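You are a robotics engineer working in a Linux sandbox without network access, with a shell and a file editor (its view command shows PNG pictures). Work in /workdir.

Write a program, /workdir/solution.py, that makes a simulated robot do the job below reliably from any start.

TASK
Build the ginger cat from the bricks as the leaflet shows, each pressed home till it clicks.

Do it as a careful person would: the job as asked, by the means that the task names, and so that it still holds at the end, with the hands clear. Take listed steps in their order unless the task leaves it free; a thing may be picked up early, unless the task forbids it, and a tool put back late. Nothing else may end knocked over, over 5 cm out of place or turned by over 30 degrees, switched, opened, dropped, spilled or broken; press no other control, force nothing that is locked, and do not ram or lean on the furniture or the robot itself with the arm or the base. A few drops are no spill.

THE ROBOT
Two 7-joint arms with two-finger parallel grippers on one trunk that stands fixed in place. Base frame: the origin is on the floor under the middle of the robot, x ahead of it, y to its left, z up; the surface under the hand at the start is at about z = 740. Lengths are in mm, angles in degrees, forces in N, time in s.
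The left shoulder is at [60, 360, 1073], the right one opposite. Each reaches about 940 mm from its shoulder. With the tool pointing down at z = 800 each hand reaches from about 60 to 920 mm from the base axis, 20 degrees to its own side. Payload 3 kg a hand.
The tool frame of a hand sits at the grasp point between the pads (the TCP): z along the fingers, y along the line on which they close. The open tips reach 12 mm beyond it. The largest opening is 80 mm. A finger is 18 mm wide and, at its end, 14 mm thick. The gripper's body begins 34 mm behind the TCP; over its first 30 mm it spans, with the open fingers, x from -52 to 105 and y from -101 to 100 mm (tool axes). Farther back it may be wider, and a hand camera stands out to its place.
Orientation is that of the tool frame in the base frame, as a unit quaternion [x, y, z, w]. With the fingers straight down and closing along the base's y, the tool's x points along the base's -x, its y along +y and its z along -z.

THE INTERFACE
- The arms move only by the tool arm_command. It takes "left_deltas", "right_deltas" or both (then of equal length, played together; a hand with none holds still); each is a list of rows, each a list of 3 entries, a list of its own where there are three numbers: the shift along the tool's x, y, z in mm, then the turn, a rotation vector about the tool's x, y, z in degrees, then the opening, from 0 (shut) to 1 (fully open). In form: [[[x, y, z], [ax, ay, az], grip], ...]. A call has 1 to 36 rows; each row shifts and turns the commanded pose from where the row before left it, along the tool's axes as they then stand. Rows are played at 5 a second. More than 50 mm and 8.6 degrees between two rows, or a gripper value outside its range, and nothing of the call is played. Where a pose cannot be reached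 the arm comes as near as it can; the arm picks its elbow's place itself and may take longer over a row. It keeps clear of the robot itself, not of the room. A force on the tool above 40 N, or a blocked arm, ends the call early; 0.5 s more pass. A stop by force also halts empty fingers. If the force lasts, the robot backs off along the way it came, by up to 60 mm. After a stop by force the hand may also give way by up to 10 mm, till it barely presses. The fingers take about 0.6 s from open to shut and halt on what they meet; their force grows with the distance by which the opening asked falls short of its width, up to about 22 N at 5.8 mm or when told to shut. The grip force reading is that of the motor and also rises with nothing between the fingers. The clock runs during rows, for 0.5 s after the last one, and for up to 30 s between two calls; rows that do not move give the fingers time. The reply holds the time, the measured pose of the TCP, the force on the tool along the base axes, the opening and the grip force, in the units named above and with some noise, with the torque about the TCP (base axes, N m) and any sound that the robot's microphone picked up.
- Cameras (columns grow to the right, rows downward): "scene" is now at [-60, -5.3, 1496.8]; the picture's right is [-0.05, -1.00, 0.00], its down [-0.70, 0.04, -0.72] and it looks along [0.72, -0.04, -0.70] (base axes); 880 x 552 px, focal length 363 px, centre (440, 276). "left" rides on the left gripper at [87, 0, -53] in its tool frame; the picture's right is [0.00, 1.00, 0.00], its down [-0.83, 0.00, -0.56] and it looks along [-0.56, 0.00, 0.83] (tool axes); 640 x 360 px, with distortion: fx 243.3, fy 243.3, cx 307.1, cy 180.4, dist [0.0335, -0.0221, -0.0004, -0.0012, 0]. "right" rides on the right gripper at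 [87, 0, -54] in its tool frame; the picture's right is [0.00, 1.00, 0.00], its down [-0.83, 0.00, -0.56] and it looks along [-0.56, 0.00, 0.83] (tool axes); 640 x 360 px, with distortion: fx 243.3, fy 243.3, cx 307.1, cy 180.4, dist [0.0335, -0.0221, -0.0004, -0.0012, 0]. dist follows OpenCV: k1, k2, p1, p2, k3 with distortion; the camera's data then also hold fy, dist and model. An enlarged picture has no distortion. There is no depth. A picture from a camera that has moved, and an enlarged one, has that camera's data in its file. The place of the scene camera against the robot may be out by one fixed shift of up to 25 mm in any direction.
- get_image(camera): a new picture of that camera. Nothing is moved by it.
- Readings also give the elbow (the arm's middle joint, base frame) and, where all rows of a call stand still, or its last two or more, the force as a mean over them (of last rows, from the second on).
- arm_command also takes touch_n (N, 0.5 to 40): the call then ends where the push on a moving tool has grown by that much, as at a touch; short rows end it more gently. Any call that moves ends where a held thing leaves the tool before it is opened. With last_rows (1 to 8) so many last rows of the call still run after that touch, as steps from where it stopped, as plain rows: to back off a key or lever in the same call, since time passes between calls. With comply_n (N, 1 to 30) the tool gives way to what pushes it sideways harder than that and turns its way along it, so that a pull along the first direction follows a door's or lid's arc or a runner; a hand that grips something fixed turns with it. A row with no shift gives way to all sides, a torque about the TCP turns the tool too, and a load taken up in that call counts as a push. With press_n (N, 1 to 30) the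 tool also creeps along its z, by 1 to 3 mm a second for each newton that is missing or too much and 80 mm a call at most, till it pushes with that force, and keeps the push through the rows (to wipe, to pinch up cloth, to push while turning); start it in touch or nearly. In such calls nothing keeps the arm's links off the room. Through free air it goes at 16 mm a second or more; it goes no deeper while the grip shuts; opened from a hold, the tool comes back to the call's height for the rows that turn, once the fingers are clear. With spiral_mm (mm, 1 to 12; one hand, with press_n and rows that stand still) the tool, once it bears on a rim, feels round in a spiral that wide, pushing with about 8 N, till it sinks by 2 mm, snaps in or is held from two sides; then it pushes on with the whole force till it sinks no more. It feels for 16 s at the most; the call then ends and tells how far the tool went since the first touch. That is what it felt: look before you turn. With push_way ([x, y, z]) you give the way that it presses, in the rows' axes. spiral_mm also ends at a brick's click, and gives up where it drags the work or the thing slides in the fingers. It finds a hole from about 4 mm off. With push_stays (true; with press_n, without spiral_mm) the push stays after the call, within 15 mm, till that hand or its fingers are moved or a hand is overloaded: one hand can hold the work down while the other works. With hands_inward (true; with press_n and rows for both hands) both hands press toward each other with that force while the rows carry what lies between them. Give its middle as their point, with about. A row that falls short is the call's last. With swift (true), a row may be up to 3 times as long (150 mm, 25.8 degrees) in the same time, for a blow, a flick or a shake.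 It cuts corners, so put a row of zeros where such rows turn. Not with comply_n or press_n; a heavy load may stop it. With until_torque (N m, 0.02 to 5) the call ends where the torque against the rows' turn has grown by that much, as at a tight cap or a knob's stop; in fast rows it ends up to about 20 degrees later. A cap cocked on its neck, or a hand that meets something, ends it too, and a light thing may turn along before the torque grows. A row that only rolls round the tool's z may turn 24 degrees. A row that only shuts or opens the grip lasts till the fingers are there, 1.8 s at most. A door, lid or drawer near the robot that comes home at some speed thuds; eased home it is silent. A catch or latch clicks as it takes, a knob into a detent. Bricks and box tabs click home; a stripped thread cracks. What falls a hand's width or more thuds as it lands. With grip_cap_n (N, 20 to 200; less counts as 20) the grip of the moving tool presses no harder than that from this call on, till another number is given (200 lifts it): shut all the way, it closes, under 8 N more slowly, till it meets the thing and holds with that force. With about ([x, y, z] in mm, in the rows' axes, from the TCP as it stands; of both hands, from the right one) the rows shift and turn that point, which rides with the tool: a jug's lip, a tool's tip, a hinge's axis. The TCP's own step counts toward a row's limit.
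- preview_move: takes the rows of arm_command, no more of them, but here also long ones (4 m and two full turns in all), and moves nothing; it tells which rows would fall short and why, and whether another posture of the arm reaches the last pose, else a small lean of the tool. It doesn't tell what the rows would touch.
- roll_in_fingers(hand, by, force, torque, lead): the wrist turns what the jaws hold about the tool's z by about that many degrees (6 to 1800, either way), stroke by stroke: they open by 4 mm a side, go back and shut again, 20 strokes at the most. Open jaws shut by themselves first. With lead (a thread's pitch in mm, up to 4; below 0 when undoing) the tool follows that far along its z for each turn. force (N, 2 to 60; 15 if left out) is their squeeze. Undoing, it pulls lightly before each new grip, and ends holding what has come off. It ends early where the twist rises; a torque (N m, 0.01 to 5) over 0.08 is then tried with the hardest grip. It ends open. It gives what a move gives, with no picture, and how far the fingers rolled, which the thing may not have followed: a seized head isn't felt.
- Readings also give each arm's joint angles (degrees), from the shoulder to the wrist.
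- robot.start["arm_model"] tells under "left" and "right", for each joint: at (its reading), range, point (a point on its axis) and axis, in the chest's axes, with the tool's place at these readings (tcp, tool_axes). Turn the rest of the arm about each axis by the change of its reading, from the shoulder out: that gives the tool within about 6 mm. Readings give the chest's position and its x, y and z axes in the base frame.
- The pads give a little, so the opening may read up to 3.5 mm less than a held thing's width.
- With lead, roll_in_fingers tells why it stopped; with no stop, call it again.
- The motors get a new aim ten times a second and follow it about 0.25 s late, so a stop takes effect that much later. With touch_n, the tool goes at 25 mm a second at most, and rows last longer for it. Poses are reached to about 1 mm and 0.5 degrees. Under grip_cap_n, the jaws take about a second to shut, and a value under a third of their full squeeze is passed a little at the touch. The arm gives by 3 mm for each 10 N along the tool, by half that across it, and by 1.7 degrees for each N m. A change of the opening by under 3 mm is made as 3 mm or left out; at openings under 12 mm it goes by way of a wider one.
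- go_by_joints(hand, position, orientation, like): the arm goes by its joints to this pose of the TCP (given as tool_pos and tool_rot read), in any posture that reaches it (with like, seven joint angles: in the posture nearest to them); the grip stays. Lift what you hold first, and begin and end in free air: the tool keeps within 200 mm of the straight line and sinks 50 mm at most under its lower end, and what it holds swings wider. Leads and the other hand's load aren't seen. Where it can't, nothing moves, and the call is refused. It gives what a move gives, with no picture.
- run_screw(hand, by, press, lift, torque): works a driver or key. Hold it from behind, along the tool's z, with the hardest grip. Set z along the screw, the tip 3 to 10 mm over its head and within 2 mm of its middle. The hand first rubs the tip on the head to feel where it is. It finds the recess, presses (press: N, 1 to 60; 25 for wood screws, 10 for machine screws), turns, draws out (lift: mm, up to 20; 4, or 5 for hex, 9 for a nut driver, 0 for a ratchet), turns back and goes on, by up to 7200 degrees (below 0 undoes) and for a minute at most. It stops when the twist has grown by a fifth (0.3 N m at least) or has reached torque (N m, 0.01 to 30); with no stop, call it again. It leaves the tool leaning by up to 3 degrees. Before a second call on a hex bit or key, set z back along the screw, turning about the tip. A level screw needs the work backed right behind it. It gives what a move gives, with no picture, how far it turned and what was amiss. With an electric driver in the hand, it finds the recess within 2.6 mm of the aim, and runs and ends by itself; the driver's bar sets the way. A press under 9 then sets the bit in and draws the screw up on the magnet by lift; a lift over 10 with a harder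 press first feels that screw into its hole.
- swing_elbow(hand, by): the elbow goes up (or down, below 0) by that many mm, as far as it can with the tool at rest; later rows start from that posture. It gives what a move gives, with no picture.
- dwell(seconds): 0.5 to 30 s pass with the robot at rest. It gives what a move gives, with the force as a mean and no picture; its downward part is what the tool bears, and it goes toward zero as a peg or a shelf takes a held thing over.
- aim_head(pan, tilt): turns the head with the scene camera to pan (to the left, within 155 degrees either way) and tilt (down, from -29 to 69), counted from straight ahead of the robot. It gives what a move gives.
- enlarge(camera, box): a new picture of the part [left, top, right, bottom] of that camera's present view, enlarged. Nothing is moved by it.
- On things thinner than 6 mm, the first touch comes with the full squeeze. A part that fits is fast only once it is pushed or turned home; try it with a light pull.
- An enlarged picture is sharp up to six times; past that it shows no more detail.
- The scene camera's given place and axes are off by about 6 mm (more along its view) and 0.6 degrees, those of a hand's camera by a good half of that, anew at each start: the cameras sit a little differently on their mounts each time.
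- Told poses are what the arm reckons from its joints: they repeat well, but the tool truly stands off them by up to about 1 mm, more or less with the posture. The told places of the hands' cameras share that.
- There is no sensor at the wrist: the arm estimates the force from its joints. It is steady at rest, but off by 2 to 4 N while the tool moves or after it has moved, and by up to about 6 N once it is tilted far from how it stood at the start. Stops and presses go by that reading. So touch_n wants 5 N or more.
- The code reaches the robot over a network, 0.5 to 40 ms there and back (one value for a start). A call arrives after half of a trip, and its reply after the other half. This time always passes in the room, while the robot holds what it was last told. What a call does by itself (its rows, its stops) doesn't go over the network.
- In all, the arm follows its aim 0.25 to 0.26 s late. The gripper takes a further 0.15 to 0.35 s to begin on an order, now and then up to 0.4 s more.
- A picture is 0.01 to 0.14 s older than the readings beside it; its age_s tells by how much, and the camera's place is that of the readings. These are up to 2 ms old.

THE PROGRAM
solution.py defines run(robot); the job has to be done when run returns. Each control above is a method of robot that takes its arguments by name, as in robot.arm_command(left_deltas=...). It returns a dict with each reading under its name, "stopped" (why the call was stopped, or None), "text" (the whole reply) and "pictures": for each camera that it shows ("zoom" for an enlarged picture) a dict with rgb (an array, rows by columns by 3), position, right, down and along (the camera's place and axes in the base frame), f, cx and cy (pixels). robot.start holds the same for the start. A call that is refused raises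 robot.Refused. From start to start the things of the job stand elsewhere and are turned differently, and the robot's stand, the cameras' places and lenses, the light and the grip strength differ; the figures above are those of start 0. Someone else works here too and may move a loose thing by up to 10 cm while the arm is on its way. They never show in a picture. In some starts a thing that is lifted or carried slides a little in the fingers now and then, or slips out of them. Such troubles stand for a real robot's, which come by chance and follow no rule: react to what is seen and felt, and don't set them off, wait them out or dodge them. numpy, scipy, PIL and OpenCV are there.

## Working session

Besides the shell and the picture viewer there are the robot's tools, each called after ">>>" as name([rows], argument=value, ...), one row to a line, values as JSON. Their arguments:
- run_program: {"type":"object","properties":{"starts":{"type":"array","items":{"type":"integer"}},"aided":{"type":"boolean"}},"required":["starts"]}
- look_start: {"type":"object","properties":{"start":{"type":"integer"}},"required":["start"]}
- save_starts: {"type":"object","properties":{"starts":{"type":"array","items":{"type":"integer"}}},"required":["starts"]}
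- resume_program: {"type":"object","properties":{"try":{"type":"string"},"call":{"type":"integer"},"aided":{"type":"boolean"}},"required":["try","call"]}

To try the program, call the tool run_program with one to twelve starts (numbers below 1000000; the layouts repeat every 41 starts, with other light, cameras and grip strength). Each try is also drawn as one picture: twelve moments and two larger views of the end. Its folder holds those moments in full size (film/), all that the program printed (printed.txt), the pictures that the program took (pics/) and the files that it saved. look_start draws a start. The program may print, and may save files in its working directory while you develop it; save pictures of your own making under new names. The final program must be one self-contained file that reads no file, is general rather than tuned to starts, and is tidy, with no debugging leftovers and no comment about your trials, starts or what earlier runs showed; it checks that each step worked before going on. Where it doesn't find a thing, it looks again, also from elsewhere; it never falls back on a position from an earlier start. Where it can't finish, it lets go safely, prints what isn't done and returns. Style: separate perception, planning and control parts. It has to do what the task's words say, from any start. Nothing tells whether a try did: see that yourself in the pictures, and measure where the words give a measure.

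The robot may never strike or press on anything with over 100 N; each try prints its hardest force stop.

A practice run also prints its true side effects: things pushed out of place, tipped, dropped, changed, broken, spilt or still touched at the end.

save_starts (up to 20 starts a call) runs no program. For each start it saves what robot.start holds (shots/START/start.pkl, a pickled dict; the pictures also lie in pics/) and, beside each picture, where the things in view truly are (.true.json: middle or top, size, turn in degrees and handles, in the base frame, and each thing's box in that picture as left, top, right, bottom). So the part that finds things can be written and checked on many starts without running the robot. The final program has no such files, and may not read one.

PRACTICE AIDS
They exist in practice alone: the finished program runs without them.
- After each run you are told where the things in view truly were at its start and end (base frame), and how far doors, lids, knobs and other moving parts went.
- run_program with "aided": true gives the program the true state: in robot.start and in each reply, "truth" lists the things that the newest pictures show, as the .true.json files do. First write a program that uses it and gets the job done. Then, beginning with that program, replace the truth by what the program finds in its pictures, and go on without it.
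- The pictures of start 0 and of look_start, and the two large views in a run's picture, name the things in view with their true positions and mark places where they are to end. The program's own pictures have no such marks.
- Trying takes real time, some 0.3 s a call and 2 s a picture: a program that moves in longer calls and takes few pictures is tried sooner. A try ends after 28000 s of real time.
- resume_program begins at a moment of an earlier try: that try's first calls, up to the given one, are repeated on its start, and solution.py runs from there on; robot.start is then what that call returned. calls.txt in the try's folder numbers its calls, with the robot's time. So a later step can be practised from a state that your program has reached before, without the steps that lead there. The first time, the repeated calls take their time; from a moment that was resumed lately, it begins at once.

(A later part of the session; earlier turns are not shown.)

```bash
cd /workdir; ls; ls dev; wc -l src/*.py; cat dev/build.sh
```

```text
data
dev
pics
runs
shots
solution.py
src
start0
S.py
__pycache__
base.py
brief.sh
build.sh
err.py
lib.py
mklay.py
mont.py
pieces.py
rnd.py
seatview.py
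show.py
sim.py
state.py
sum.sh
t1.py
t10.py
t11.py
t12.py
t13.py
t14.py
t15.py
t16.py
t17.py
t18.py
t19.py
t2.py
t20.py
t21.py
t22.py
t23.py
t24.py
t25.py
t26.py
t3.py
t4.py
t5.py
t6.py
t7.py
t8.py
t9.py
tail.py
top.py
viz.py
x1.py
x2.py
x3.py
x4.py
x5.py
x6.py
x7.py
x8.py
x9.py
   17 src/a_head.py
  331 src/b_geometry.py
  280 src/c_fit.py
  332 src/d_detect.py
   32 src/e_calib.py
  232 src/f_sight.py
  427 src/g_plan.py
  141 src/h_control.py
  364 src/i_job.py
 2156 total
#!/bin/bash
cd /workdir; cat src/*.py > dev/lib.py
if [ "$1" = final ]; then cp dev/lib.py solution.py; else cat dev/lib.py dev/tail.py "$@" > solution.py; fi
python3 -c "import sys; sys.path.insert(0,'/workdir'); import solution"
```

```bash
cd /workdir; cat src/a_head.py src/b_geometry.py
```

```text
"""Builds the leaflet's ginger cat on the green base plate.

Parts of this file: geometry and the leaflet's model, perception, planning, control, the job.
Lengths are in mm, angles in degrees, forces in N. Poses are 4 x 4 matrices in the base frame.
"""
import copy
import itertools
from collections import Counter
from contextlib import suppress
from dataclasses import dataclass, replace
from functools import lru_cache, partial

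import cv2
import numpy as np
from scipy.optimize import least_squares
from scipy.spatial import ConvexHull
from scipy.spatial.transform import Rotation


# ======================================================================================
# Geometry
# ======================================================================================

UP = np.array([0, 0, 1.0])


def shift(x=0.0, y=0.0, z=0.0):
    pose = np.eye(4)
    pose[:3, 3] = x, y, z
    return pose


def turn(x=0.0, y=0.0, z=0.0):
    """The turn by a rotation vector."""
    pose = np.eye(4)
    pose[:3, :3] = Rotation.from_rotvec([x, y, z], degrees=True).as_matrix()
    return pose


def from_vector(six):
    return shift(*six[:3]) @ turn(*six[3:])


def to_vector(pose):
    return np.r_[pose[:3, 3], Rotation.from_matrix(pose[:3, :3]).as_rotvec(degrees=True)]


def level_pose(x, y, z, yaw):
    return shift(x, y, z) @ turn(z=yaw)


def inverse(pose):
    return np.linalg.inv(pose)


def apply(pose, points):
    return np.asarray(points, float) @ pose[:3, :3].T + pose[:3, 3]


def swing(first, second):
    """The rotation vector that turns one direction into another."""
    axis = np.cross(first, second)
    size = np.linalg.norm(axis)
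    return axis / max(size, 1e-9) * np.degrees(np.arctan2(size, np.dot(first, second)))


def tilt_of(pose):
    return np.degrees(np.arccos(np.clip(pose[2, 2], -1, 1)))


def heading(vector):
    return np.degrees(np.arctan2(vector[1], vector[0]))


def yaw_of(pose):
    return heading(pose[:, 0])


def wrap(angle, period=360.0):
    return (angle + period / 2) % period - period / 2


def gap(first, second):
    """The level distance between two poses."""
    return float(np.linalg.norm(first[:2, 3] - second[:2, 3]))


def box(xs, ys, zs):
    return np.array(list(itertools.product(xs, ys, zs)), float)


def square(reach, zs=(0,)):
    return box((-reach, reach), (-reach, reach), zs)


class Solid:
    """A convex body, given by its corners."""

    def __init__(self, corners, planes=None):
        self.corners = np.asarray(corners, float)
        if planes is None:
            planes = np.unique(ConvexHull(self.corners).equations.round(6), axis=0)
        self.planes = planes

    def moved(self, pose):
        return Solid(apply(pose, self.corners), self.planes @ inverse(pose))

    def heights(self, points):
        """How far each point lies outside each face."""
        return points @ self.planes[:, :3].T + self.planes[:, 3]

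    def distance(self, points):
        """A lower bound of each point's distance from the body; below 0 inside it."""
        return self.heights(points).max(axis=-1)

    def hides(self, points, eye, skin=0.15):
        """Which points have this body between them and the eye."""
        start = self.heights(points) + skin
        rate = self.heights(eye) + skin - start
        crossing = -start / np.where(np.abs(rate) < 1e-9, 1e-9, rate)
        enters = np.where(rate < 0, crossing, 0.0).max(axis=1)
        leaves = np.where(rate >= 0, crossing, 1.0).min(axis=1)
        return np.maximum(enters, 0.0) < np.minimum(leaves, 1.0)

    def edges(self):
        """Each edge as its two ends and the normals of its two faces."""
        on_face = np.abs(self.heights(self.corners)) < 1e-3
        for i, j in itertools.combinations(range(len(self.corners)), 2):
            faces = np.flatnonzero(on_face[i] & on_face[j])
            if len(faces) == 2:
                yield self.corners[i], self.corners[j], *self.planes[faces, :3]


# ======================================================================================
# The bricks and the leaflet's model
# ======================================================================================

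TABLE_Z = 740.0
PITCH = 16.0
BRICK = 19.2
FLAT = 6.4
STUD_HEIGHT = 4.2
STUD_RADIUS = 4.6
HOLE_RADIUS = 2.87
SLOPE_LIP = 6.7
WALL = 3.1
TUBE_RADII = (4.5, 6.5)


@dataclass(frozen=True)
class Kind:
    """A sort of piece. Its frame lies in the middle of its underside, x along the cat."""
    colour: str
    form: str
    columns: int
    rows: int = 2
    bevel: float = 0.25

    def __str__(self):
        return "{} {}x{} {}".format(self.colour, *sorted((self.rows, self.columns)), self.form)

    @property
    def height(self):
        return BRICK if self.form in ("brick", "slope") else FLAT

    @property
    def half(self):
        return np.array([self.columns, self.rows]) * PITCH / 2 - self.bevel

    @property
    def period(self):
        """The smallest turn after which the piece looks the same."""
        return 360 if self.form == "slope" else 90 if self.columns == self.rows else 180

    @property
    @lru_cache(maxsize=None)
    def body(self):
        x, y = self.half
        if self.form != "slope":
            return Solid(box((-x, x), (-y, y), (0, self.height)))
        side = [(-x, 0), (x, 0), (x, SLOPE_LIP), (0, BRICK), (-x, BRICK)]
        return Solid([(along, across, up) for along, up in side for across in (-y, y)])

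    @property
    @lru_cache(maxsize=None)
    def bounds(self):
        """The box round the piece and its studs."""
        x, y = self.half
        return Solid(box((-x, x), (-y, y), (0, self.height + (self.form != "tile") * STUD_HEIGHT)))

    def face_under(self, pose):
        """The normal of the face on which the piece comes to rest if it is let go at this pose."""
        centre = np.array([-2.5 * (self.form == "slope"), 0, 0.6 * self.height])
        normals, depths, down = self.body.planes[:, :3], -self.body.heights(centre), -pose[2, :3]
        for _ in range(2):
            down = normals[np.argmax(normals @ down / depths)]
        return down

    @property
    def studs(self):
        """The foot of each stud."""
        columns = {"tile": 0, "slope": 1}.get(self.form, self.columns)
        xs = (np.arange(columns) - (self.columns - 1) / 2) * PITCH
        ys = (np.arange(self.rows) - (self.rows - 1) / 2) * PITCH
        return box(xs, ys, [self.height]).reshape(-1, 3)


BASE = Kind("green", "plate", 10, 6, 0.0)


@dataclass(frozen=True)
class Step:
    """One piece of the leaflet: its first column on the base, and how high it stands on it.

    grip_at: where along it the fingers take it, over the studs that it goes on and off its neighbour.
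    beside: on which side along the cat it has a neighbour by then.
    """
    number: int
    kind: Kind
    column: int
    bricks_below: int
    flats_below: int = 0
    yaw: int = 0
    grip_at: float = 0.0
    beside: int = 0

    @property
    def seat(self):
        """The piece's pose in the frame of the base."""
        along = (self.column + (self.kind.columns - BASE.columns) / 2) * PITCH
        up = self.bricks_below * BRICK + (1 + self.flats_below) * FLAT
        return level_pose(along, 0, up, self.yaw)


STEPS = (
    Step(2, Kind("white", "brick", 2), 2, 0),
    Step(2, Kind("white", "brick", 2), 6, 0),
    Step(3, Kind("orange", "brick", 2), 2, 1),
    Step(3, Kind("orange", "brick", 2), 6, 1),
    Step(4, Kind("orange", "brick", 6), 2, 2),
    Step(5, Kind("white", "brick", 2), 6, 3),
    Step(5, Kind("brown", "brick", 2), 4, 3, beside=1),
    Step(5, Kind("orange", "brick", 3), 1, 3, grip_at=8, beside=1),
    Step(6, Kind("red", "plate", 2), 6, 4),
    Step(6, Kind("orange", "tile", 2), 3, 4),
    Step(7, Kind("white", "brick", 4), 5, 4, 1),
    Step(7, Kind("brown", "brick", 1), 1, 4),
    Step(8, Kind("orange", "brick", 2), 6, 5, 1),
    Step(8, Kind("orange", "brick", 1), 1, 5),
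    Step(9, Kind("green", "brick", 1), 5, 5, 1, grip_at=-3.5, beside=1),
    Step(9, Kind("green", "brick", 1), 8, 5, 1, grip_at=3.5, beside=-1),
    Step(9, Kind("white", "brick", 1), 1, 6),
    Step(10, Kind("orange", "plate", 4), 5, 6, 1),
    Step(11, Kind("orange", "slope", 2), 5, 6, 2),
    Step(11, Kind("orange", "slope", 2), 7, 6, 2, yaw=180, beside=-1),
)
KINDS = tuple(dict.fromkeys(step.kind for step in STEPS))


def studs_under(step):
    """How many studs a piece goes on."""
    studs = np.vstack([apply(seat, kind.studs) for kind, seat in cat_parts(STEPS.index(step))])
    return int((step.kind.body.moved(step.seat).distance(studs + [0, 0, 1]) < 0).sum())


def cat_parts(count):
    """The base and the first so many pieces, each as its kind and its pose on the base."""
    return [(BASE, np.eye(4))] + [(step.kind, step.seat) for step in STEPS[:count]]


# The leaflet is an A3 sheet on a stand. Its frame lies in the middle of its foot, x to the back.
SHEET = turn(y=28)
SHEET_SIZE = ((-211, 211), (0, 300))
SHEET_PLAN_VIEW = ((-179, -63), (10, 79))
LEAFLET_STAND = Solid(np.vstack([apply(SHEET, box([-4], (-216, 216), (-3, 305))),
                                 box([200], (-216, 216), (-1, 270))]))


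# ======================================================================================
# The robot's shape and reach
# ======================================================================================

SHOULDER = {"left": np.array([60, 360, 1073.0]), "right": np.array([60, -360, 1073.0])}
OUTWARD = {"left": 1, "right": -1}
ARM_LENGTH = 719.0
WRIST_BACK, WRIST_ASIDE = 207.0, 88.0
DOWN = turn(y=180)
TIP = 12.4
WIDEST = 80.0

# Balls round the gripper's body, its connector, its camera and the wrist: x, y, z, radius.
HAND_BALLS = np.array(
    [(0, y, -53, 25) for y in range(-84, 85, 14)] + [(0, y, -85, 36) for y in range(-72, 73, 24)]
    + [(-40, y, z, 24) for y in (-5, 5) for z in (-56, -72)] + [(90, 0, -67, 29), (55, 0, -80, 18)]
    + [(0, 0, -140, 55), (0, 0, -200, 55), (0, -70, -135, 32)], float)


@lru_cache(maxsize=None)
def finger_solids(opening):
    """The two fingers in the tool frame, each as its padded end and its slanting shank."""
    solids = []
    for side in (-1, 1):
        def across(*ys):
            return side * (opening / 2 + np.array(ys))
        solids.append(Solid(box((-9, 9), across(0, 15), (-6, TIP))))
        solids.append(Solid(np.vstack([box((-9, 9), across(9, 15), [-6]),
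                                       box((-10.5, 10.5), across(11, 26), (-23, -34))])))
    return solids


def tool_pose(position, yaw, lean=(0, 0)):
    """The fingers down, turned by yaw about the upright, then leant by a level rotation vector."""
    return shift(*position) @ turn(*lean) @ turn(z=yaw) @ DOWN


def tool_numbers(pose, side):
    """Position, yaw and lean of a tool pose; the yaw lies within the turn that this wrist makes."""
    lean, middle = swing(-UP, pose[:3, 2])[:2], -54 * OUTWARD[side]
    return np.r_[pose[:3, 3], middle + wrap(yaw_of(turn(*-lean) @ pose @ DOWN) - middle), lean]


def tool_path(start, goal, side, shares):
    """Poses on the way between two tool poses."""
    first, last = tool_numbers(start, side), tool_numbers(goal, side)
    steps = [first + share * (last - first) for share in shares]
    return [tool_pose(step[:3], step[3], step[4:]) for step in steps]


def wrist_of(pose, side):
    foot = pose[:3, 3] - WRIST_BACK * pose[:3, 2]
    aside = SHOULDER[side] - foot
    aside -= (aside @ pose[:3, 2]) * pose[:3, 2]
    return foot + WRIST_ASIDE * aside / np.linalg.norm(aside)


def outward(pose, side):
    """The level direction from an arm's shoulder to a pose."""
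    out = pose[:2, 3] - SHOULDER[side][:2]
    return out / np.linalg.norm(out)


def reach_left(pose, side):
    """How much farther the arm could stretch at this pose; below 0 if the wrist cannot take it."""
    out = outward(pose, side)
    twist = (heading(out) - tool_numbers(pose, side)[3]) * OUTWARD[side]
    if not -105 < twist < 197 or pose[:2, 2] @ out > 0.7:
        return -np.inf
    return ARM_LENGTH - np.linalg.norm(wrist_of(pose, side) - SHOULDER[side])
```

```bash
cd /workdir; cat src/c_fit.py
```

```text
# ======================================================================================
# Perception: pictures and the fitting of edge models
# ======================================================================================

BODY_EDGE, STUD_RIM, DETAIL = range(3)
PIXEL_SHIFT = 0.5
EDGE_CONTRAST = 0.012
ON_TABLE = (9, 9, 0, 0, 0, 9)
UNBOUND = (9, 9, 9, 9, 9, 9)


class View:
    """A picture without distortion, with its camera and what is known to block its sight."""

    def __init__(self, picture, correction):
        self.rgb = np.asarray(picture["rgb"], np.float32)
        self.size = np.array(self.rgb.shape[1::-1])
        self.f = float(picture["f"])
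        self.centre = np.array([picture["cx"], picture["cy"]], float) - PIXEL_SHIFT
        self.told = camera_pose(picture)
        self.pose = self.told @ correction
        self.tool = None
        self.blockers = []
        self.tensor, self.directions = self._edge_maps()

    def _edge_maps(self):
        """The colour gradient's tensor, and the edges as vectors of twice their angle."""
        smooth = cv2.GaussianBlur(self.rgb, (0, 0), 0.9)
        dx = cv2.Sobel(smooth, cv2.CV_32F, 1, 0, scale=1 / 8)
        dy = cv2.Sobel(smooth, cv2.CV_32F, 0, 1, scale=1 / 8)
        tensor = np.stack([(dx * dx).sum(2), (dx * dy).sum(2), (dy * dy).sum(2)], axis=2)
        light = cv2.GaussianBlur(self.rgb.max(axis=2), (0, 0), 12) + 40
        tensor /= (light * light)[..., None]
        doubled = np.stack([tensor[..., 0] - tensor[..., 2], 2 * tensor[..., 1]], axis=2)
        strength = np.sqrt(np.linalg.norm(doubled, axis=2, keepdims=True)) + 1e-9
        return tensor, doubled / (strength * (strength + EDGE_CONTRAST))

    @property
    def eye(self):
        return self.pose[:3, 3]

    def behind(self, solids):
        """The same view, with these bodies in the way as well."""
        view = copy.copy(self)
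        view.blockers = self.blockers + list(solids)
        return view

    def project(self, points):
        local = (np.asarray(points) - self.eye) @ self.pose[:3, :3]
        return self.centre + self.f * local[..., :2] / np.maximum(local[..., 2:], 1.0)

    def on_level(self, pixels, z):
        """Where the rays through these pixels meet the level z."""
        flat = (np.asarray(pixels, float) - self.centre) / self.f
        rays = np.concatenate([flat, np.ones_like(flat[..., :1])], axis=-1) @ self.pose[:3, :3].T
        return self.eye + rays * (z - self.eye[2]) / np.minimum(rays[..., 2:], -1e-3)

    def scale(self, point):
        """Pixels for each mm at this point."""
        return self.f / max((point - self.eye) @ self.pose[:3, 2], 1.0)

    def shows(self, points, border=2):
        pixels = self.project(points)
        shown = np.all((pixels > border) & (pixels < self.size - 1 - border), axis=1)
        for solid in self.blockers:
            shown &= ~solid.hides(points, self.eye)
        return shown

    def outline(self, corners):
        return cv2.convexHull(self.project(corners).clip(-9999, 9999).astype(np.float32))[:, 0]

    def mask(self, corner_sets, grow=0):
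        """The pixels that these convex bodies cover."""
        mask = np.zeros(self.rgb.shape[:2], np.uint8)
        for corners in corner_sets:
            fill(mask, self.outline(corners))
        return widen(mask, grow) > 0


def camera_pose(picture):
    pose = shift(*picture["position"])
    axes = np.column_stack([picture[name] for name in ("right", "down", "along")])
    pose[:3, :3] = Rotation.from_matrix(axes).as_matrix()
    return pose


def fill(mask, polygon):
    cv2.fillConvexPoly(mask, np.round(polygon * 16).astype(np.int32), 1, shift=4)


def widen(mask, pixels):
    """Grows a mask by so many pixels, or shrinks it if they are below 0."""
    radius = int(round(abs(pixels)))
    disc = cv2.getStructuringElement(cv2.MORPH_ELLIPSE, (2 * radius + 1,) * 2)
    return (cv2.dilate if pixels > 0 else cv2.erode)(mask.astype(np.uint8), disc)


def sample(image, pixels):
    """The image between its pixels; pixels has the shape (n, m, 2)."""
    return cv2.remap(image, pixels.astype(np.float32), None, cv2.INTER_LINEAR)


def line_rows(start, end, first, second, sort, spacing=2.0):
    """Points on a straight edge, each with its tangent, the normals of the edge's faces and its sort."""
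    length = np.linalg.norm(end - start)
    count = max(int(length / spacing), 2)
    return [[*start + share * (end - start), *(end - start) / length, *first, *second, sort]
            for share in (np.arange(count) + 0.5) / count]


def ring_rows(centre, radius, normal, sort, count=12):
    angles = (np.arange(count) + 0.5) * 2 * np.pi / count
    return [[*centre + radius * np.array([x, y, 0]), -y, x, 0, *normal, *normal, sort]
            for x, y in zip(np.cos(angles), np.sin(angles))]


def underside_rows(kind):
    """The inner rim and the tubes of a piece's underside."""
    rim = box(*((-half, half) for half in kind.half - WALL), [0])[[0, 1, 3, 2, 0]]
    tubes = box((np.arange(1, kind.columns) - kind.columns / 2) * PITCH, [0], [0])
    rows = [line_rows(start, end, -UP, -UP, DETAIL) for start, end in zip(rim, rim[1:])]
    rows += [ring_rows(tube, radius, -UP, DETAIL) for tube in tubes for radius in TUBE_RADII]
    return sum(rows, [])


class Model:
    """The edges of bodies and studs that move as one, as points with their tangents."""

    def __init__(self, solids, studs=(), details=()):
        self.solids, self.studs = solids, np.reshape(studs, (-1, 3))
        rows = [line_rows(*edge, BODY_EDGE) for solid in self.solids for edge in solid.edges()]
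        rows += [ring_rows(stud + STUD_HEIGHT * UP, radius, UP, sort) for stud in self.studs
                 for radius, sort in ((STUD_RADIUS, STUD_RIM), (HOLE_RADIUS, DETAIL))]
        table = np.array(sum(rows, list(details)))
        self.points, self.tangents = table[:, 0:3], table[:, 3:6]
        self.faces, self.sort = table[:, 6:12].reshape(-1, 2, 3), table[:, 12]
        tops = self.points[self.sort == STUD_RIM]
        self.corners = np.vstack([solid.corners for solid in self.solids] + [tops])
        self.middle = (self.corners.min(axis=0) + self.corners.max(axis=0)) / 2

    def facing(self, eye):
        """The indices of the edge points that the model does not hide from this eye."""
        rays = eye - self.points
        rays /= np.linalg.norm(rays, axis=1, keepdims=True)
        index = np.flatnonzero((np.einsum("nfk,nk->nf", self.faces, rays) > 0.02).any(axis=1))
        for solid in self.solids:
            index = index[~solid.hides(self.points[index], eye)]
        body = index[self.sort[index] == BODY_EDGE]
        points, rays = self.points[body, None], rays[body, None]
        rise = self.studs[:, 2] + STUD_HEIGHT * 0.8 - points[..., 2]
        passing = points[..., :2] + rays[..., :2] * (rise / np.maximum(rays[..., 2], 0.05))[..., None]
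        near = np.linalg.norm(passing - self.studs[:, :2], axis=2) < STUD_RADIUS + 0.5
        return np.setdiff1d(index, body[(near & (rise > 0)).any(axis=1)])


@lru_cache(maxsize=None)
def piece_model(kind):
    return Model([kind.body], kind.studs, underside_rows(kind))


@lru_cache(maxsize=None)
def cat_model(count):
    """The base with the first so many pieces on it."""
    parts = cat_parts(count)
    return Model([kind.body.moved(seat) for kind, seat in parts],
                 np.vstack([apply(seat, kind.studs) for kind, seat in parts]))


@lru_cache(maxsize=None)
def leaflet_model():
    """The sheet's outline and that of the green view from above on it."""
    return Model([Solid(box(depths, *sides)).moved(SHEET)
                  for depths, sides in (((0, 0.4), SHEET_SIZE), ((-0.4, 0), SHEET_PLAN_VIEW))])


@dataclass
class Fit:
    """A model's pose, how well the picture bears its edges out, and the share of them in view."""
    pose: np.ndarray
    support: float
    shown: float


class EdgeFitter:
    """Moves a model till its edges lie on those of a picture.

    Moves are six numbers: shifts along and turns about the model's own axes, at its middle.
    """

    def __init__(self, view, model, pose):
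        self.view, self.model, self.pose = view, model, pose
        self.pick_edges()

    def pick_edges(self):
        facing = self.model.facing(apply(inverse(self.pose), self.view.eye))
        self.index = facing[self.view.shows(apply(self.pose, self.model.points[facing]))]
        self.shown = len(self.index) / max(len(facing), 1)

    def moved(self, move):
        return self.pose @ shift(*self.model.middle) @ from_vector(move) @ shift(*-self.model.middle)

    def layout(self, stride=1):
        """The edge points in the picture, their normals, and their travel for each move."""
        index = self.index[::stride]
        points = self.model.points[index]
        pixels = self.view.project(apply(self.pose, points))
        along = self.view.project(apply(self.pose, points + 0.1 * self.model.tangents[index])) - pixels
        normals = along[:, ::-1] * [1, -1] / (np.linalg.norm(along, axis=1, keepdims=True) + 1e-9)
        travel = [self.view.project(apply(self.moved(move), points)) - pixels for move in np.eye(6) * 0.1]
        return pixels, normals, np.stack(travel, axis=2) / 0.1

    @staticmethod
    def agreement(directions, pixels, normals):
        """How well the picture's edges agree with the model's, for each set of pixels."""
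        doubled = np.column_stack([normals[:, 0] ** 2 - normals[:, 1] ** 2, 2 * normals.prod(axis=1)])
        return np.einsum("mnk,nk->mn", sample(directions, pixels), doubled)

    def search(self, spans, step=0.8):
        """Tries a grid of moves within these spans and takes the best."""
        if len(self.index) < 12:
            return self
        pixels, normals, travel = self.layout(stride=2 * (len(self.index) // 700) + 1)
        radius = np.linalg.norm(self.model.corners - self.model.middle, axis=1).max()
        steps = [step] * 3 + [1.5 * np.degrees(step / radius)] * 3
        axes = [np.arange(-round(span / size), round(span / size) + 1) * size for span, size in zip(spans, steps)]
        moves = np.array(list(itertools.product(*axes)), np.float32)
        blur = 0.4 * step * self.view.scale(self.pose[:3, 3])
        directions = cv2.GaussianBlur(self.view.directions, (0, 0), blur)
        rates = travel.reshape(-1, 6).T.astype(np.float32)
        scores = [self.agreement(directions, pixels + (chunk @ rates).reshape(len(chunk), -1, 2), normals).mean(1)
                  for chunk in np.array_split(moves, len(moves) // 1000 + 1)]
        self.pose = self.moved(moves[np.argmax(np.concatenate(scores))])
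        self.pick_edges()
        return self

    def offsets(self, pixels, normals, reach):
        """How far along its normal each point finds an edge, and how clear that edge is."""
        along = np.linspace(-1.5, 1.5, 25) * reach
        tensor = sample(self.view.tensor, pixels[:, None] + along[:, None] * normals[:, None])
        nx, ny = normals[:, :1], normals[:, 1:]
        profile = np.sqrt(np.maximum(
            nx * nx * tensor[..., 0] + 2 * nx * ny * tensor[..., 1] + ny * ny * tensor[..., 2], 0))
        profile = cv2.GaussianBlur(profile, (7, 1), 0.4 / (along[1] - along[0]))
        left, middle, right = profile[:, :-2], profile[:, 1:-1], profile[:, 2:]
        clear = middle / (middle + 2 * EDGE_CONTRAST) * ((middle >= left) & (middle > right))
        best = np.argmax(clear * np.exp(-(along[1:-1] / reach) ** 2), axis=1)
        at = np.arange(len(best)), best
        bend = np.maximum(2 * middle[at] - left[at] - right[at], 1e-9)
        fine = np.clip((right[at] - left[at]) / (2 * bend), -0.5, 0.5)
        return along[best + 1] + fine * (along[1] - along[0]), clear[at] ** 2

    def refine(self, freedom, reaches=(1.0, 0.8, 0.6, 0.5, 0.4, 0.4)):
        """Least squares on the nearest edges. freedom: how far each move may be off beforehand."""
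        stiffness = np.diag(1 / np.maximum(freedom, 1e-4) ** 2)
        total = np.zeros(6)
        scale = self.view.scale(self.pose[:3, 3])
        for reach in reaches if len(self.index) >= 12 else ():
            reach = max(reach * scale, 1.3)
            pixels, normals, travel = self.layout()
            offsets, clear = self.offsets(pixels, normals, reach)
            rates = np.einsum("nk,nkm->nm", normals, travel)
            move = np.zeros(6)
            for _ in range(4):
                weights = clear / (1 + ((offsets - rates @ move) / (0.4 * reach)) ** 2) ** 2
                move = np.linalg.solve((rates.T * weights) @ rates + stiffness,
                                       (rates.T * weights) @ offsets - stiffness @ total)
            total += move
            self.pose = self.moved(move)
        return self

    def result(self):
        if len(self.index) < 12:
            return Fit(self.pose, 0.0, self.shown)
        pixels, normals, _ = self.layout()
        agreement = self.agreement(self.view.directions, pixels[None], normals)[0]
        body = self.model.sort[self.index] == BODY_EDGE
        support = np.mean([agreement[group].mean() for group in (body, ~body) if group.sum() >= 6])
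        return Fit(self.pose, float(support), self.shown)
```

```bash
cd /workdir; cat src/d_detect.py src/e_calib.py
```

```text
# ======================================================================================
# Perception: finding the pieces, the base and the leaflet
# ======================================================================================

FAMILY = {"white": "white", "green": "green", "orange": "warm", "red": "warm", "brown": "warm"}
TABLE_TONES = np.array([0.07, -0.2, 5.0])
TABLE_LIGHT = np.array([1.0, 0.88, 0.62])


class Colours:
    """A picture's pixels sorted by their colour against that of the table round them."""

    def __init__(self, view):
        logs = np.log(cv2.GaussianBlur(view.rgb, (0, 0), 1.2) + 6)
        tones = np.dstack([logs[..., 0] - logs[..., 1], logs[..., 2] - logs[..., 1], logs[..., 0]])
        plain = np.all(np.abs(tones - TABLE_TONES)[..., :2] < (0.36, 0.38), axis=2) & (view.rgb.max(axis=2) > 55)
        typical = np.median(tones[plain], axis=0) if plain.any() else TABLE_TONES
        bare = plain & np.all(np.abs(tones - typical)[..., :2] < (0.1, 0.11), axis=2)
        reach = 25 * view.scale(view.on_level(view.size / 2, TABLE_Z))
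        for _ in range(2):
            self.tones = tones - self._spread(tones, bare, typical, reach)
            bare &= self.tones[..., 1] < 0.025
        red, blue, light = self.tones.transpose(2, 0, 1)
        self.table = self._largest_hull(bare)
        grey = (np.abs(red) < 0.2) & (light > -0.9)
        lit = widen(grey & (blue > 0.06), -2)
        near_lit = cv2.distanceTransform(1 - lit, cv2.DIST_L2, 3) < 0.6 * reach
        shaded = grey & near_lit & (cv2.GaussianBlur(blue.clip(-0.05, 0.08), (0, 0), 1.5) > 0.022)
        self.masks = {"warm": red > 0.22, "green": red < -0.25, "white": shaded}

    @staticmethod
    def _spread(tones, bare, typical, reach, thin=8):
        """The table's tones, carried over the things that lie on it."""
        weighted = np.dstack([tones * bare[..., None], bare]).astype(np.float32)
        small = cv2.resize(weighted, None, fx=1 / thin, fy=1 / thin, interpolation=cv2.INTER_AREA)
        small = cv2.GaussianBlur(small, (0, 0), max(reach / thin, 1.0))
        mean = (small[..., :3] + 1e-3 * typical) / (small[..., 3:] + 1e-3)
        return cv2.resize(mean.astype(np.float32), tones.shape[1::-1])

    @staticmethod
    def _largest_hull(mask):
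        hull = np.zeros(mask.shape, np.uint8)
        for blob in blobs(widen(mask, -2), 1)[:1]:
            fill(hull, cv2.convexHull(cv2.findNonZero(blob.astype(np.uint8)))[:, 0])
        return hull > 0

    def name(self, region):
        """The colour of a region. The warm ones are told by differences of light, which glare leaves as they are."""
        if not region.any():
            return None
        redness, blueness, light = self.tones[region].T
        if np.median(redness) < -0.2:
            return "green"
        if np.median(redness) < 0.15:
            return "white" if np.median(blueness) > 0.02 else None
        red, green, blue = TABLE_LIGHT[:, None] * np.exp(2.2 * (light + [0 * light, -redness, blueness - redness]))
        chroma = np.maximum(red - blue, 1e-3)
        if np.median((green - blue) / chroma) < 0.055:
            return "red"
        return "orange" if np.percentile(chroma, 75) > 0.52 else "brown"

    def match(self, region, colour):
        """Whether a region may be of this colour; white in deep shade looks like the table."""
        name = self.name(region)
        if colour == "white" and name is None:
            return (self.masks["white"] & region).sum() > 0.15 * region.sum()
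        return name == colour


def blobs(mask, least):
    """The connected parts of a mask with at least so many pixels, the largest first."""
    _, labels, stats, _ = cv2.connectedComponentsWithStats(mask.astype(np.uint8))
    areas = stats[1:, cv2.CC_STAT_AREA]
    return [labels == 1 + i for i in np.argsort(-areas)[:40] if areas[i] >= least]


def centre_of(blob):
    return np.argwhere(blob).mean(axis=0)[::-1]


@dataclass(eq=False)
class Piece:
    """A loose piece where it was last seen."""
    kind: Kind
    pose: np.ndarray
    support: float = 0.0

    @property
    def corners(self):
        return apply(self.pose, piece_model(self.kind).corners)

    @property
    def bounds(self):
        return self.kind.bounds.moved(self.pose)

    @property
    def radius(self):
        return np.linalg.norm(self.kind.half)

    @property
    def standing(self):
        """Whether it is on the table, the right way up."""
        return tilt_of(self.pose) < 0.5 and abs(self.pose[2, 3] - TABLE_Z) < 0.5

    def overlaps(self, other):
        return self.bounds.distance(other.bounds.corners.mean(axis=0)) < 3


def settled(kind, pose):
    """A piece after it has come to rest on the table under this pose."""
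    model, normal = piece_model(kind), pose[:3, :3] @ kind.face_under(pose)
    rest = turn(*swing(normal, -UP)) @ pose
    slide = apply(pose, model.middle) - apply(rest, model.middle)
    return Piece(kind, shift(*slide[:2], TABLE_Z - apply(rest, model.corners)[:, 2].min()) @ rest)


class Silhouettes:
    """Lays the outlines of models over one blob, seen from above on the level z, 1 mm a cell."""

    def __init__(self, view, blob, unknown, z, margin):
        self.eye, self.z = view.eye, z
        rim = view.on_level(cv2.convexHull(cv2.findNonZero(blob.astype(np.uint8)))[:, 0], z)[:, :2]
        self.spot = (rim.min(axis=0) + rim.max(axis=0)) / 2
        reach = np.minimum(rim.max(axis=0) - self.spot, 200) + margin
        self.origin = self.spot - reach
        xs, ys = np.meshgrid(*(start + np.arange(2 * size) for start, size in zip(self.origin, reach)))
        pixels = view.project(np.dstack([xs, ys, np.full_like(xs, z)]))
        self.worth = sample(np.where(blob, 1, np.where(unknown, 0, -1)).astype(np.float32), pixels)
        self.worth /= max(self.worth.clip(min=0).sum(), 1)

    def best(self, model, rest):
        """The best place for a model that rests in this way, with the share of the blob it explains."""
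        pose = shift(*self.spot, self.z) @ rest
        rays = apply(pose, model.corners) - self.eye
        cast = self.eye[:2] + rays[:, :2] * (self.z - self.eye[2]) / rays[:, 2:]
        low = cast.min(axis=0)
        size = (np.ceil(cast.max(axis=0) - low) + 1).astype(int)[::-1]
        if np.any(size > self.worth.shape):
            return -np.inf, pose
        stamp = np.zeros(size, np.uint8)
        fill(stamp, cv2.convexHull((cast - low).astype(np.float32))[:, 0])
        _, score, _, at = cv2.minMaxLoc(cv2.matchTemplate(self.worth, stamp.astype(np.float32), cv2.TM_CCORR))
        parallax = (self.eye[2] - apply(pose, model.middle)[2]) / (self.eye[2] - self.z)
        return score, shift(*(self.origin + at - low) * parallax) @ pose

    def ranked(self, model, rests, count):
        return sorted((self.best(model, rest) for rest in rests), key=lambda found: -found[0])[:count]


def upright(period, step=9):
    return [turn(z=yaw) for yaw in range(0, period, step)]


def explain_blob(view, colours, blob, unknown, family):
    """The piece that best accounts for a blob, or for a part of it."""
    shapes = {(kind.form, kind.columns): kind for kind in KINDS if FAMILY[kind.colour] == family}
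    silhouettes = Silhouettes(view, blob, unknown, TABLE_Z, 30)
    guesses = [(score, kind, pose) for kind in shapes.values()
               for score, pose in silhouettes.ranked(piece_model(kind), upright(kind.period), 4 if kind.period > 180 else 2)]
    top = max(score for score, _, _ in guesses)
    best, best_merit = None, 0.0
    for score, shape, pose in guesses:
        if score < 0.62 * top:
            continue
        fit = EdgeFitter(view, piece_model(shape), pose).search((3, 3, 0, 0, 0, 8)).refine(ON_TABLE).result()
        region = view.mask([apply(fit.pose, shape.body.corners)])
        kind = Kind(colours.name(region & ~unknown), shape.form, shape.columns)
        inside, outside = (region & blob).sum(), (region & ~blob & ~unknown).sum()
        merit = fit.support + 0.5 * (inside - outside) / (blob.sum() * top)
        if kind in KINDS and fit.support > 0.55 and fit.shown > 0.6 and inside > 1.5 * outside and merit > best_merit:
            best, best_merit = Piece(kind, fit.pose, fit.support), merit
    return best


def find_pieces(view, known):
    """The loose pieces in a picture. known: corner sets of other things that it may show."""
    colours = Colours(view)
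    unknown = view.mask([solid.corners for solid in view.blockers] + list(known), 2)
    pieces = []
    for family, mask in colours.masks.items():
        queue = blobs(widen(widen(mask & ~unknown, -1), 1), 60)
        while queue:
            blob = queue.pop()
            spot = view.on_level(centre_of(blob), TABLE_Z + FLAT)
            area = blob.sum() / view.scale(spot) ** 2
            cut = blob[[0, -1]].any() or blob[:, [0, -1]].any()
            if cut or not (200 < area < 12000 and colours.table[blob].mean() > 0.3):
                continue
            piece = explain_blob(view, colours, blob, unknown, family)
            if piece:
                pieces.append(piece)
                taken = view.mask([piece.corners], view.scale(spot))
                unknown |= taken
                queue += blobs(widen(widen(blob & ~taken, -2), 2), 60)
    return pieces


@lru_cache(maxsize=None)
def tipped_rests(kind):
    """A piece tipped over each of its edges by several angles, with its lowest corner on the level 0."""
    rests = []
    for edge, angle in itertools.product(range(0, kind.period, 90), (0, 20, 42, 66, 90, 120, 155, 180)):
        tipped = turn(y=angle) @ turn(z=edge)
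        corners = apply(tipped, piece_model(kind).corners)
        rests.append(shift(*-apply(tipped, piece_model(kind).middle)[:2], -corners[:, 2].min()) @ tipped)
    return rests


def stray_blobs(view, colours, kind, known):
    """The patches of a piece's colour that the known things, pairs of kind and pose, do not explain."""
    family = FAMILY[kind.colour]
    scale = view.scale(view.on_level(view.size / 2, TABLE_Z))
    alike = [apply(pose, piece_model(other).corners) for other, pose in known if FAMILY[other.colour] == family]
    fingers = [solid.corners for solid in view.blockers]
    mask = colours.masks[family] & ~view.mask(alike + fingers, 2 * scale)
    found = blobs(widen(widen(mask, -1.5 * scale), 1.5 * scale), 80 * scale ** 2)
    return [blob for blob in found if blob.sum() < 15000 * scale ** 2]


def levels_under(view, blob, solids):
    """The heights at which the thing that makes this blob might rest."""
    levels = {TABLE_Z}
    for solid in solids:
        top = solid.corners[:, 2].max()
        middle = view.on_level(centre_of(blob), top + 8)
        if solid.distance(middle - [0, 0, 9]) < 14 and all(other.distance(middle) > 0 for other in solids):
            levels.add(round(top))
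    return levels


def stray_guesses(view, kind, patches, unknown, solids):
    """Poses in which a piece would cover one of these patches."""
    guesses = []
    for blob in patches[:2]:
        ranked = []
        for level in levels_under(view, blob, solids):
            silhouettes = Silhouettes(view, blob, unknown, level, 30)
            for rest in tipped_rests(kind):
                ranked += silhouettes.ranked(piece_model(kind), [spin @ rest for spin in upright(360, 12)], 3)
        guesses += [pose for _, pose in sorted(ranked, key=lambda found: -found[0])[:60]]
    return guesses


def fit_freely(view, kind, pose):
    """The fit of a piece near this pose; flat on the table, if that explains the picture as well."""
    fitter = EdgeFitter(view, piece_model(kind), pose).search((2.4, 2.4, 2.4, 0, 0, 0))
    fitter.refine(UNBOUND, (2.5, 2, 1.5, 1.2)).pick_edges()
    free = fitter.refine(UNBOUND).result()
    rest = settled(kind, free.pose).pose
    change, upward = to_vector(inverse(free.pose) @ rest), np.abs(rest[2, :3]) > 0.99
    if free.support > 0.55 and upward.any() and np.linalg.norm(change[:3]) < 12 and np.linalg.norm(change[3:]) < 15:
        fitter = EdgeFitter(view, piece_model(kind), rest).search(np.r_[5 * ~upward, 3 * upward])
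        flat = fitter.refine(9 * np.r_[~upward, upward]).result()
        if flat.support > free.support - 0.05:
            return flat
    return free


def borne(kind, pose, solids):
    """Whether a piece at this pose rests on the table or on these bodies, and not inside them."""
    model = piece_model(kind)
    over_table = apply(pose, model.corners)[:, 2].min() - TABLE_Z
    over_others = min(solid.distance(apply(pose, model.points)).min() for solid in solids)
    inside = any(solid.distance(apply(pose, model.middle)) < 0 for solid in solids)
    return over_table > -3 and over_others > -3 - STUD_HEIGHT and min(over_table, over_others) < 4 and not inside


def find_stray(view, kind, known, guesses=()):
    """A piece that may lie in any way, also on other things, or None. guesses: poses to try as well."""
    colours = Colours(view)
    solids = [other.bounds.moved(pose) for other, pose in known]
    patches = stray_blobs(view, colours, kind, known)
    covered = view.mask([solid.corners for solid in view.blockers], 2)
    view = view.behind(solid for solid, (other, _) in zip(solids, known) if other != BASE or kind.colour == BASE.colour)
    unknown = view.mask([solid.corners for solid in view.blockers], 2)
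    best, best_merit = None, 0.0
    for pose in [*guesses, *stray_guesses(view, kind, patches, unknown, solids)]:
        fit = fit_freely(view, kind, pose)
        region = view.mask([apply(fit.pose, kind.body.corners)])
        if fit.support < 0.64 or fit.shown < 0.5 or not colours.match(region & ~covered, kind.colour):
            continue
        merit = fit.support + 0.5 * max([(region & blob).sum() / blob.sum() for blob in patches], default=0)
        merit -= 0.5 * (region & ~colours.masks[FAMILY[kind.colour]] & ~unknown).sum() / region.sum()
        if merit > best_merit and borne(kind, fit.pose, solids):
            best, best_merit = Piece(kind, fit.pose, fit.support), merit
    return best


def true_side_up(view, piece):
    """The pose of a piece with no studs: only the rim of its underside shows that it lies on its top."""
    flipped = piece.pose @ shift(z=piece.kind.height) @ turn(x=180)
    return flipped if EdgeFitter(view, piece_model(piece.kind), flipped).result().support > 0.6 else piece.pose


def find_base(view, count=0, height_doubt=0.0):
    """The base with so many pieces on it, wherever it is in the picture, or None."""
    colours = Colours(view)
    coloured = colours.masks["warm"] | colours.masks["white"] if count else False
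    green = colours.masks["green"]
    unknown = view.mask([solid.corners for solid in view.blockers], 2) | coloured | green
    heights = TABLE_Z + np.linspace(-height_doubt, height_doubt, 7 if height_doubt else 1)
    model, fits = cat_model(count), []
    for blob in blobs(widen(widen(widen(green, 3), -6), 3), 200)[:3]:
        if blob.sum() / view.scale(view.on_level(centre_of(blob), TABLE_Z)) ** 2 < 2500:
            continue
        rough = Silhouettes(view, blob, unknown, TABLE_Z, 90).ranked(cat_model(0), upright(180, 4), 1)[0][1]
        rests = [turn(z=yaw_of(rough) + change) for change in np.arange(-6, 7, 1.5)]
        guesses = [Silhouettes(view, blob, unknown, z, 90).ranked(cat_model(0), rests, 1)[0] for z in heights]
        for _, pose in sorted(guesses, key=lambda guess: -guess[0])[:2]:
            for flip in (0, 180) if count else (0,):
                fitter = EdgeFitter(view, model, pose @ turn(z=flip))
                fitter.search((5, 5, height_doubt / 3, 0, 0, 1.5), 1.2)
                fitter.refine(UNBOUND if height_doubt else ON_TABLE, (1.2, 1, 1, 0.8, 0.6, 0.5, 0.4))
                fits.append(fitter.result())
    best = max(fits, key=lambda fit: fit.support, default=None)
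    return best if best and best.support > 0.55 and best.shown > 0.5 else None


def find_leaflet(view):
    """The leaflet's pose, found from the green view from above that is printed on it, or None."""
    mark = apply(SHEET, [0, *np.mean(SHEET_PLAN_VIEW, axis=1)])
    fits = []
    for blob in blobs(widen(Colours(view).masks["green"], 1), 150)[:4]:
        spot = view.on_level(centre_of(blob), TABLE_Z + mark[2])
        for yaw in range(-48, 49, 8):
            fitter = EdgeFitter(view, leaflet_model(), level_pose(*spot, yaw) @ shift(*-mark))
            fitter.search((21, 15, 0, 0, 0, 4), 3.0).refine(ON_TABLE, (4, 3, 2, 2))
            fits.append(fitter.result())
    best = max(fits, key=lambda fit: fit.support * fit.shown, default=None)
    return best if best and best.support > 0.5 and best.shown > 0.45 else None


# ======================================================================================
# Perception: the cameras' true places
# ======================================================================================

def solve_camera(sightings, doubt, base, base_doubt):
    """A camera's correction, the base's pose and the misfit, from where the base seemed to be.

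    sightings: pairs of the camera's told pose and the base's pose in the camera's frame.
    doubt: how far the camera's place (mm) and axes (degrees) may be off.
    base, base_doubt: where the base is thought to be, and how far that may be off.
    """
    marks = box((-80, 80), (-48, 48), [FLAT])
    spreads = np.r_[np.repeat(doubt, 3), base_doubt, base_doubt, min(base_doubt, 1.0), base_doubt]

    def unpack(values):
        placed = level_pose(*base[:2, 3] + values[6:8], TABLE_Z + values[8], yaw_of(base) + values[9])
        return from_vector(values[:6]), placed

    def misfit(values):
        correction, placed = unpack(values)
        errors = [apply(told @ correction @ seen, marks) - apply(placed, marks) for told, seen in sightings]
        return np.r_[np.ravel(errors) / 0.5, values / spreads]

    solution = least_squares(misfit, np.zeros(10))
    return *unpack(solution.x), 0.5 * np.sqrt(np.mean(solution.fun[:-10] ** 2))


def facing_like(pose, reference):
    """The bare base looks the same when turned half round; this picks the nearer of the two."""
    return pose if abs(wrap(yaw_of(pose) - yaw_of(reference))) < 90 else pose @ turn(z=180)
```

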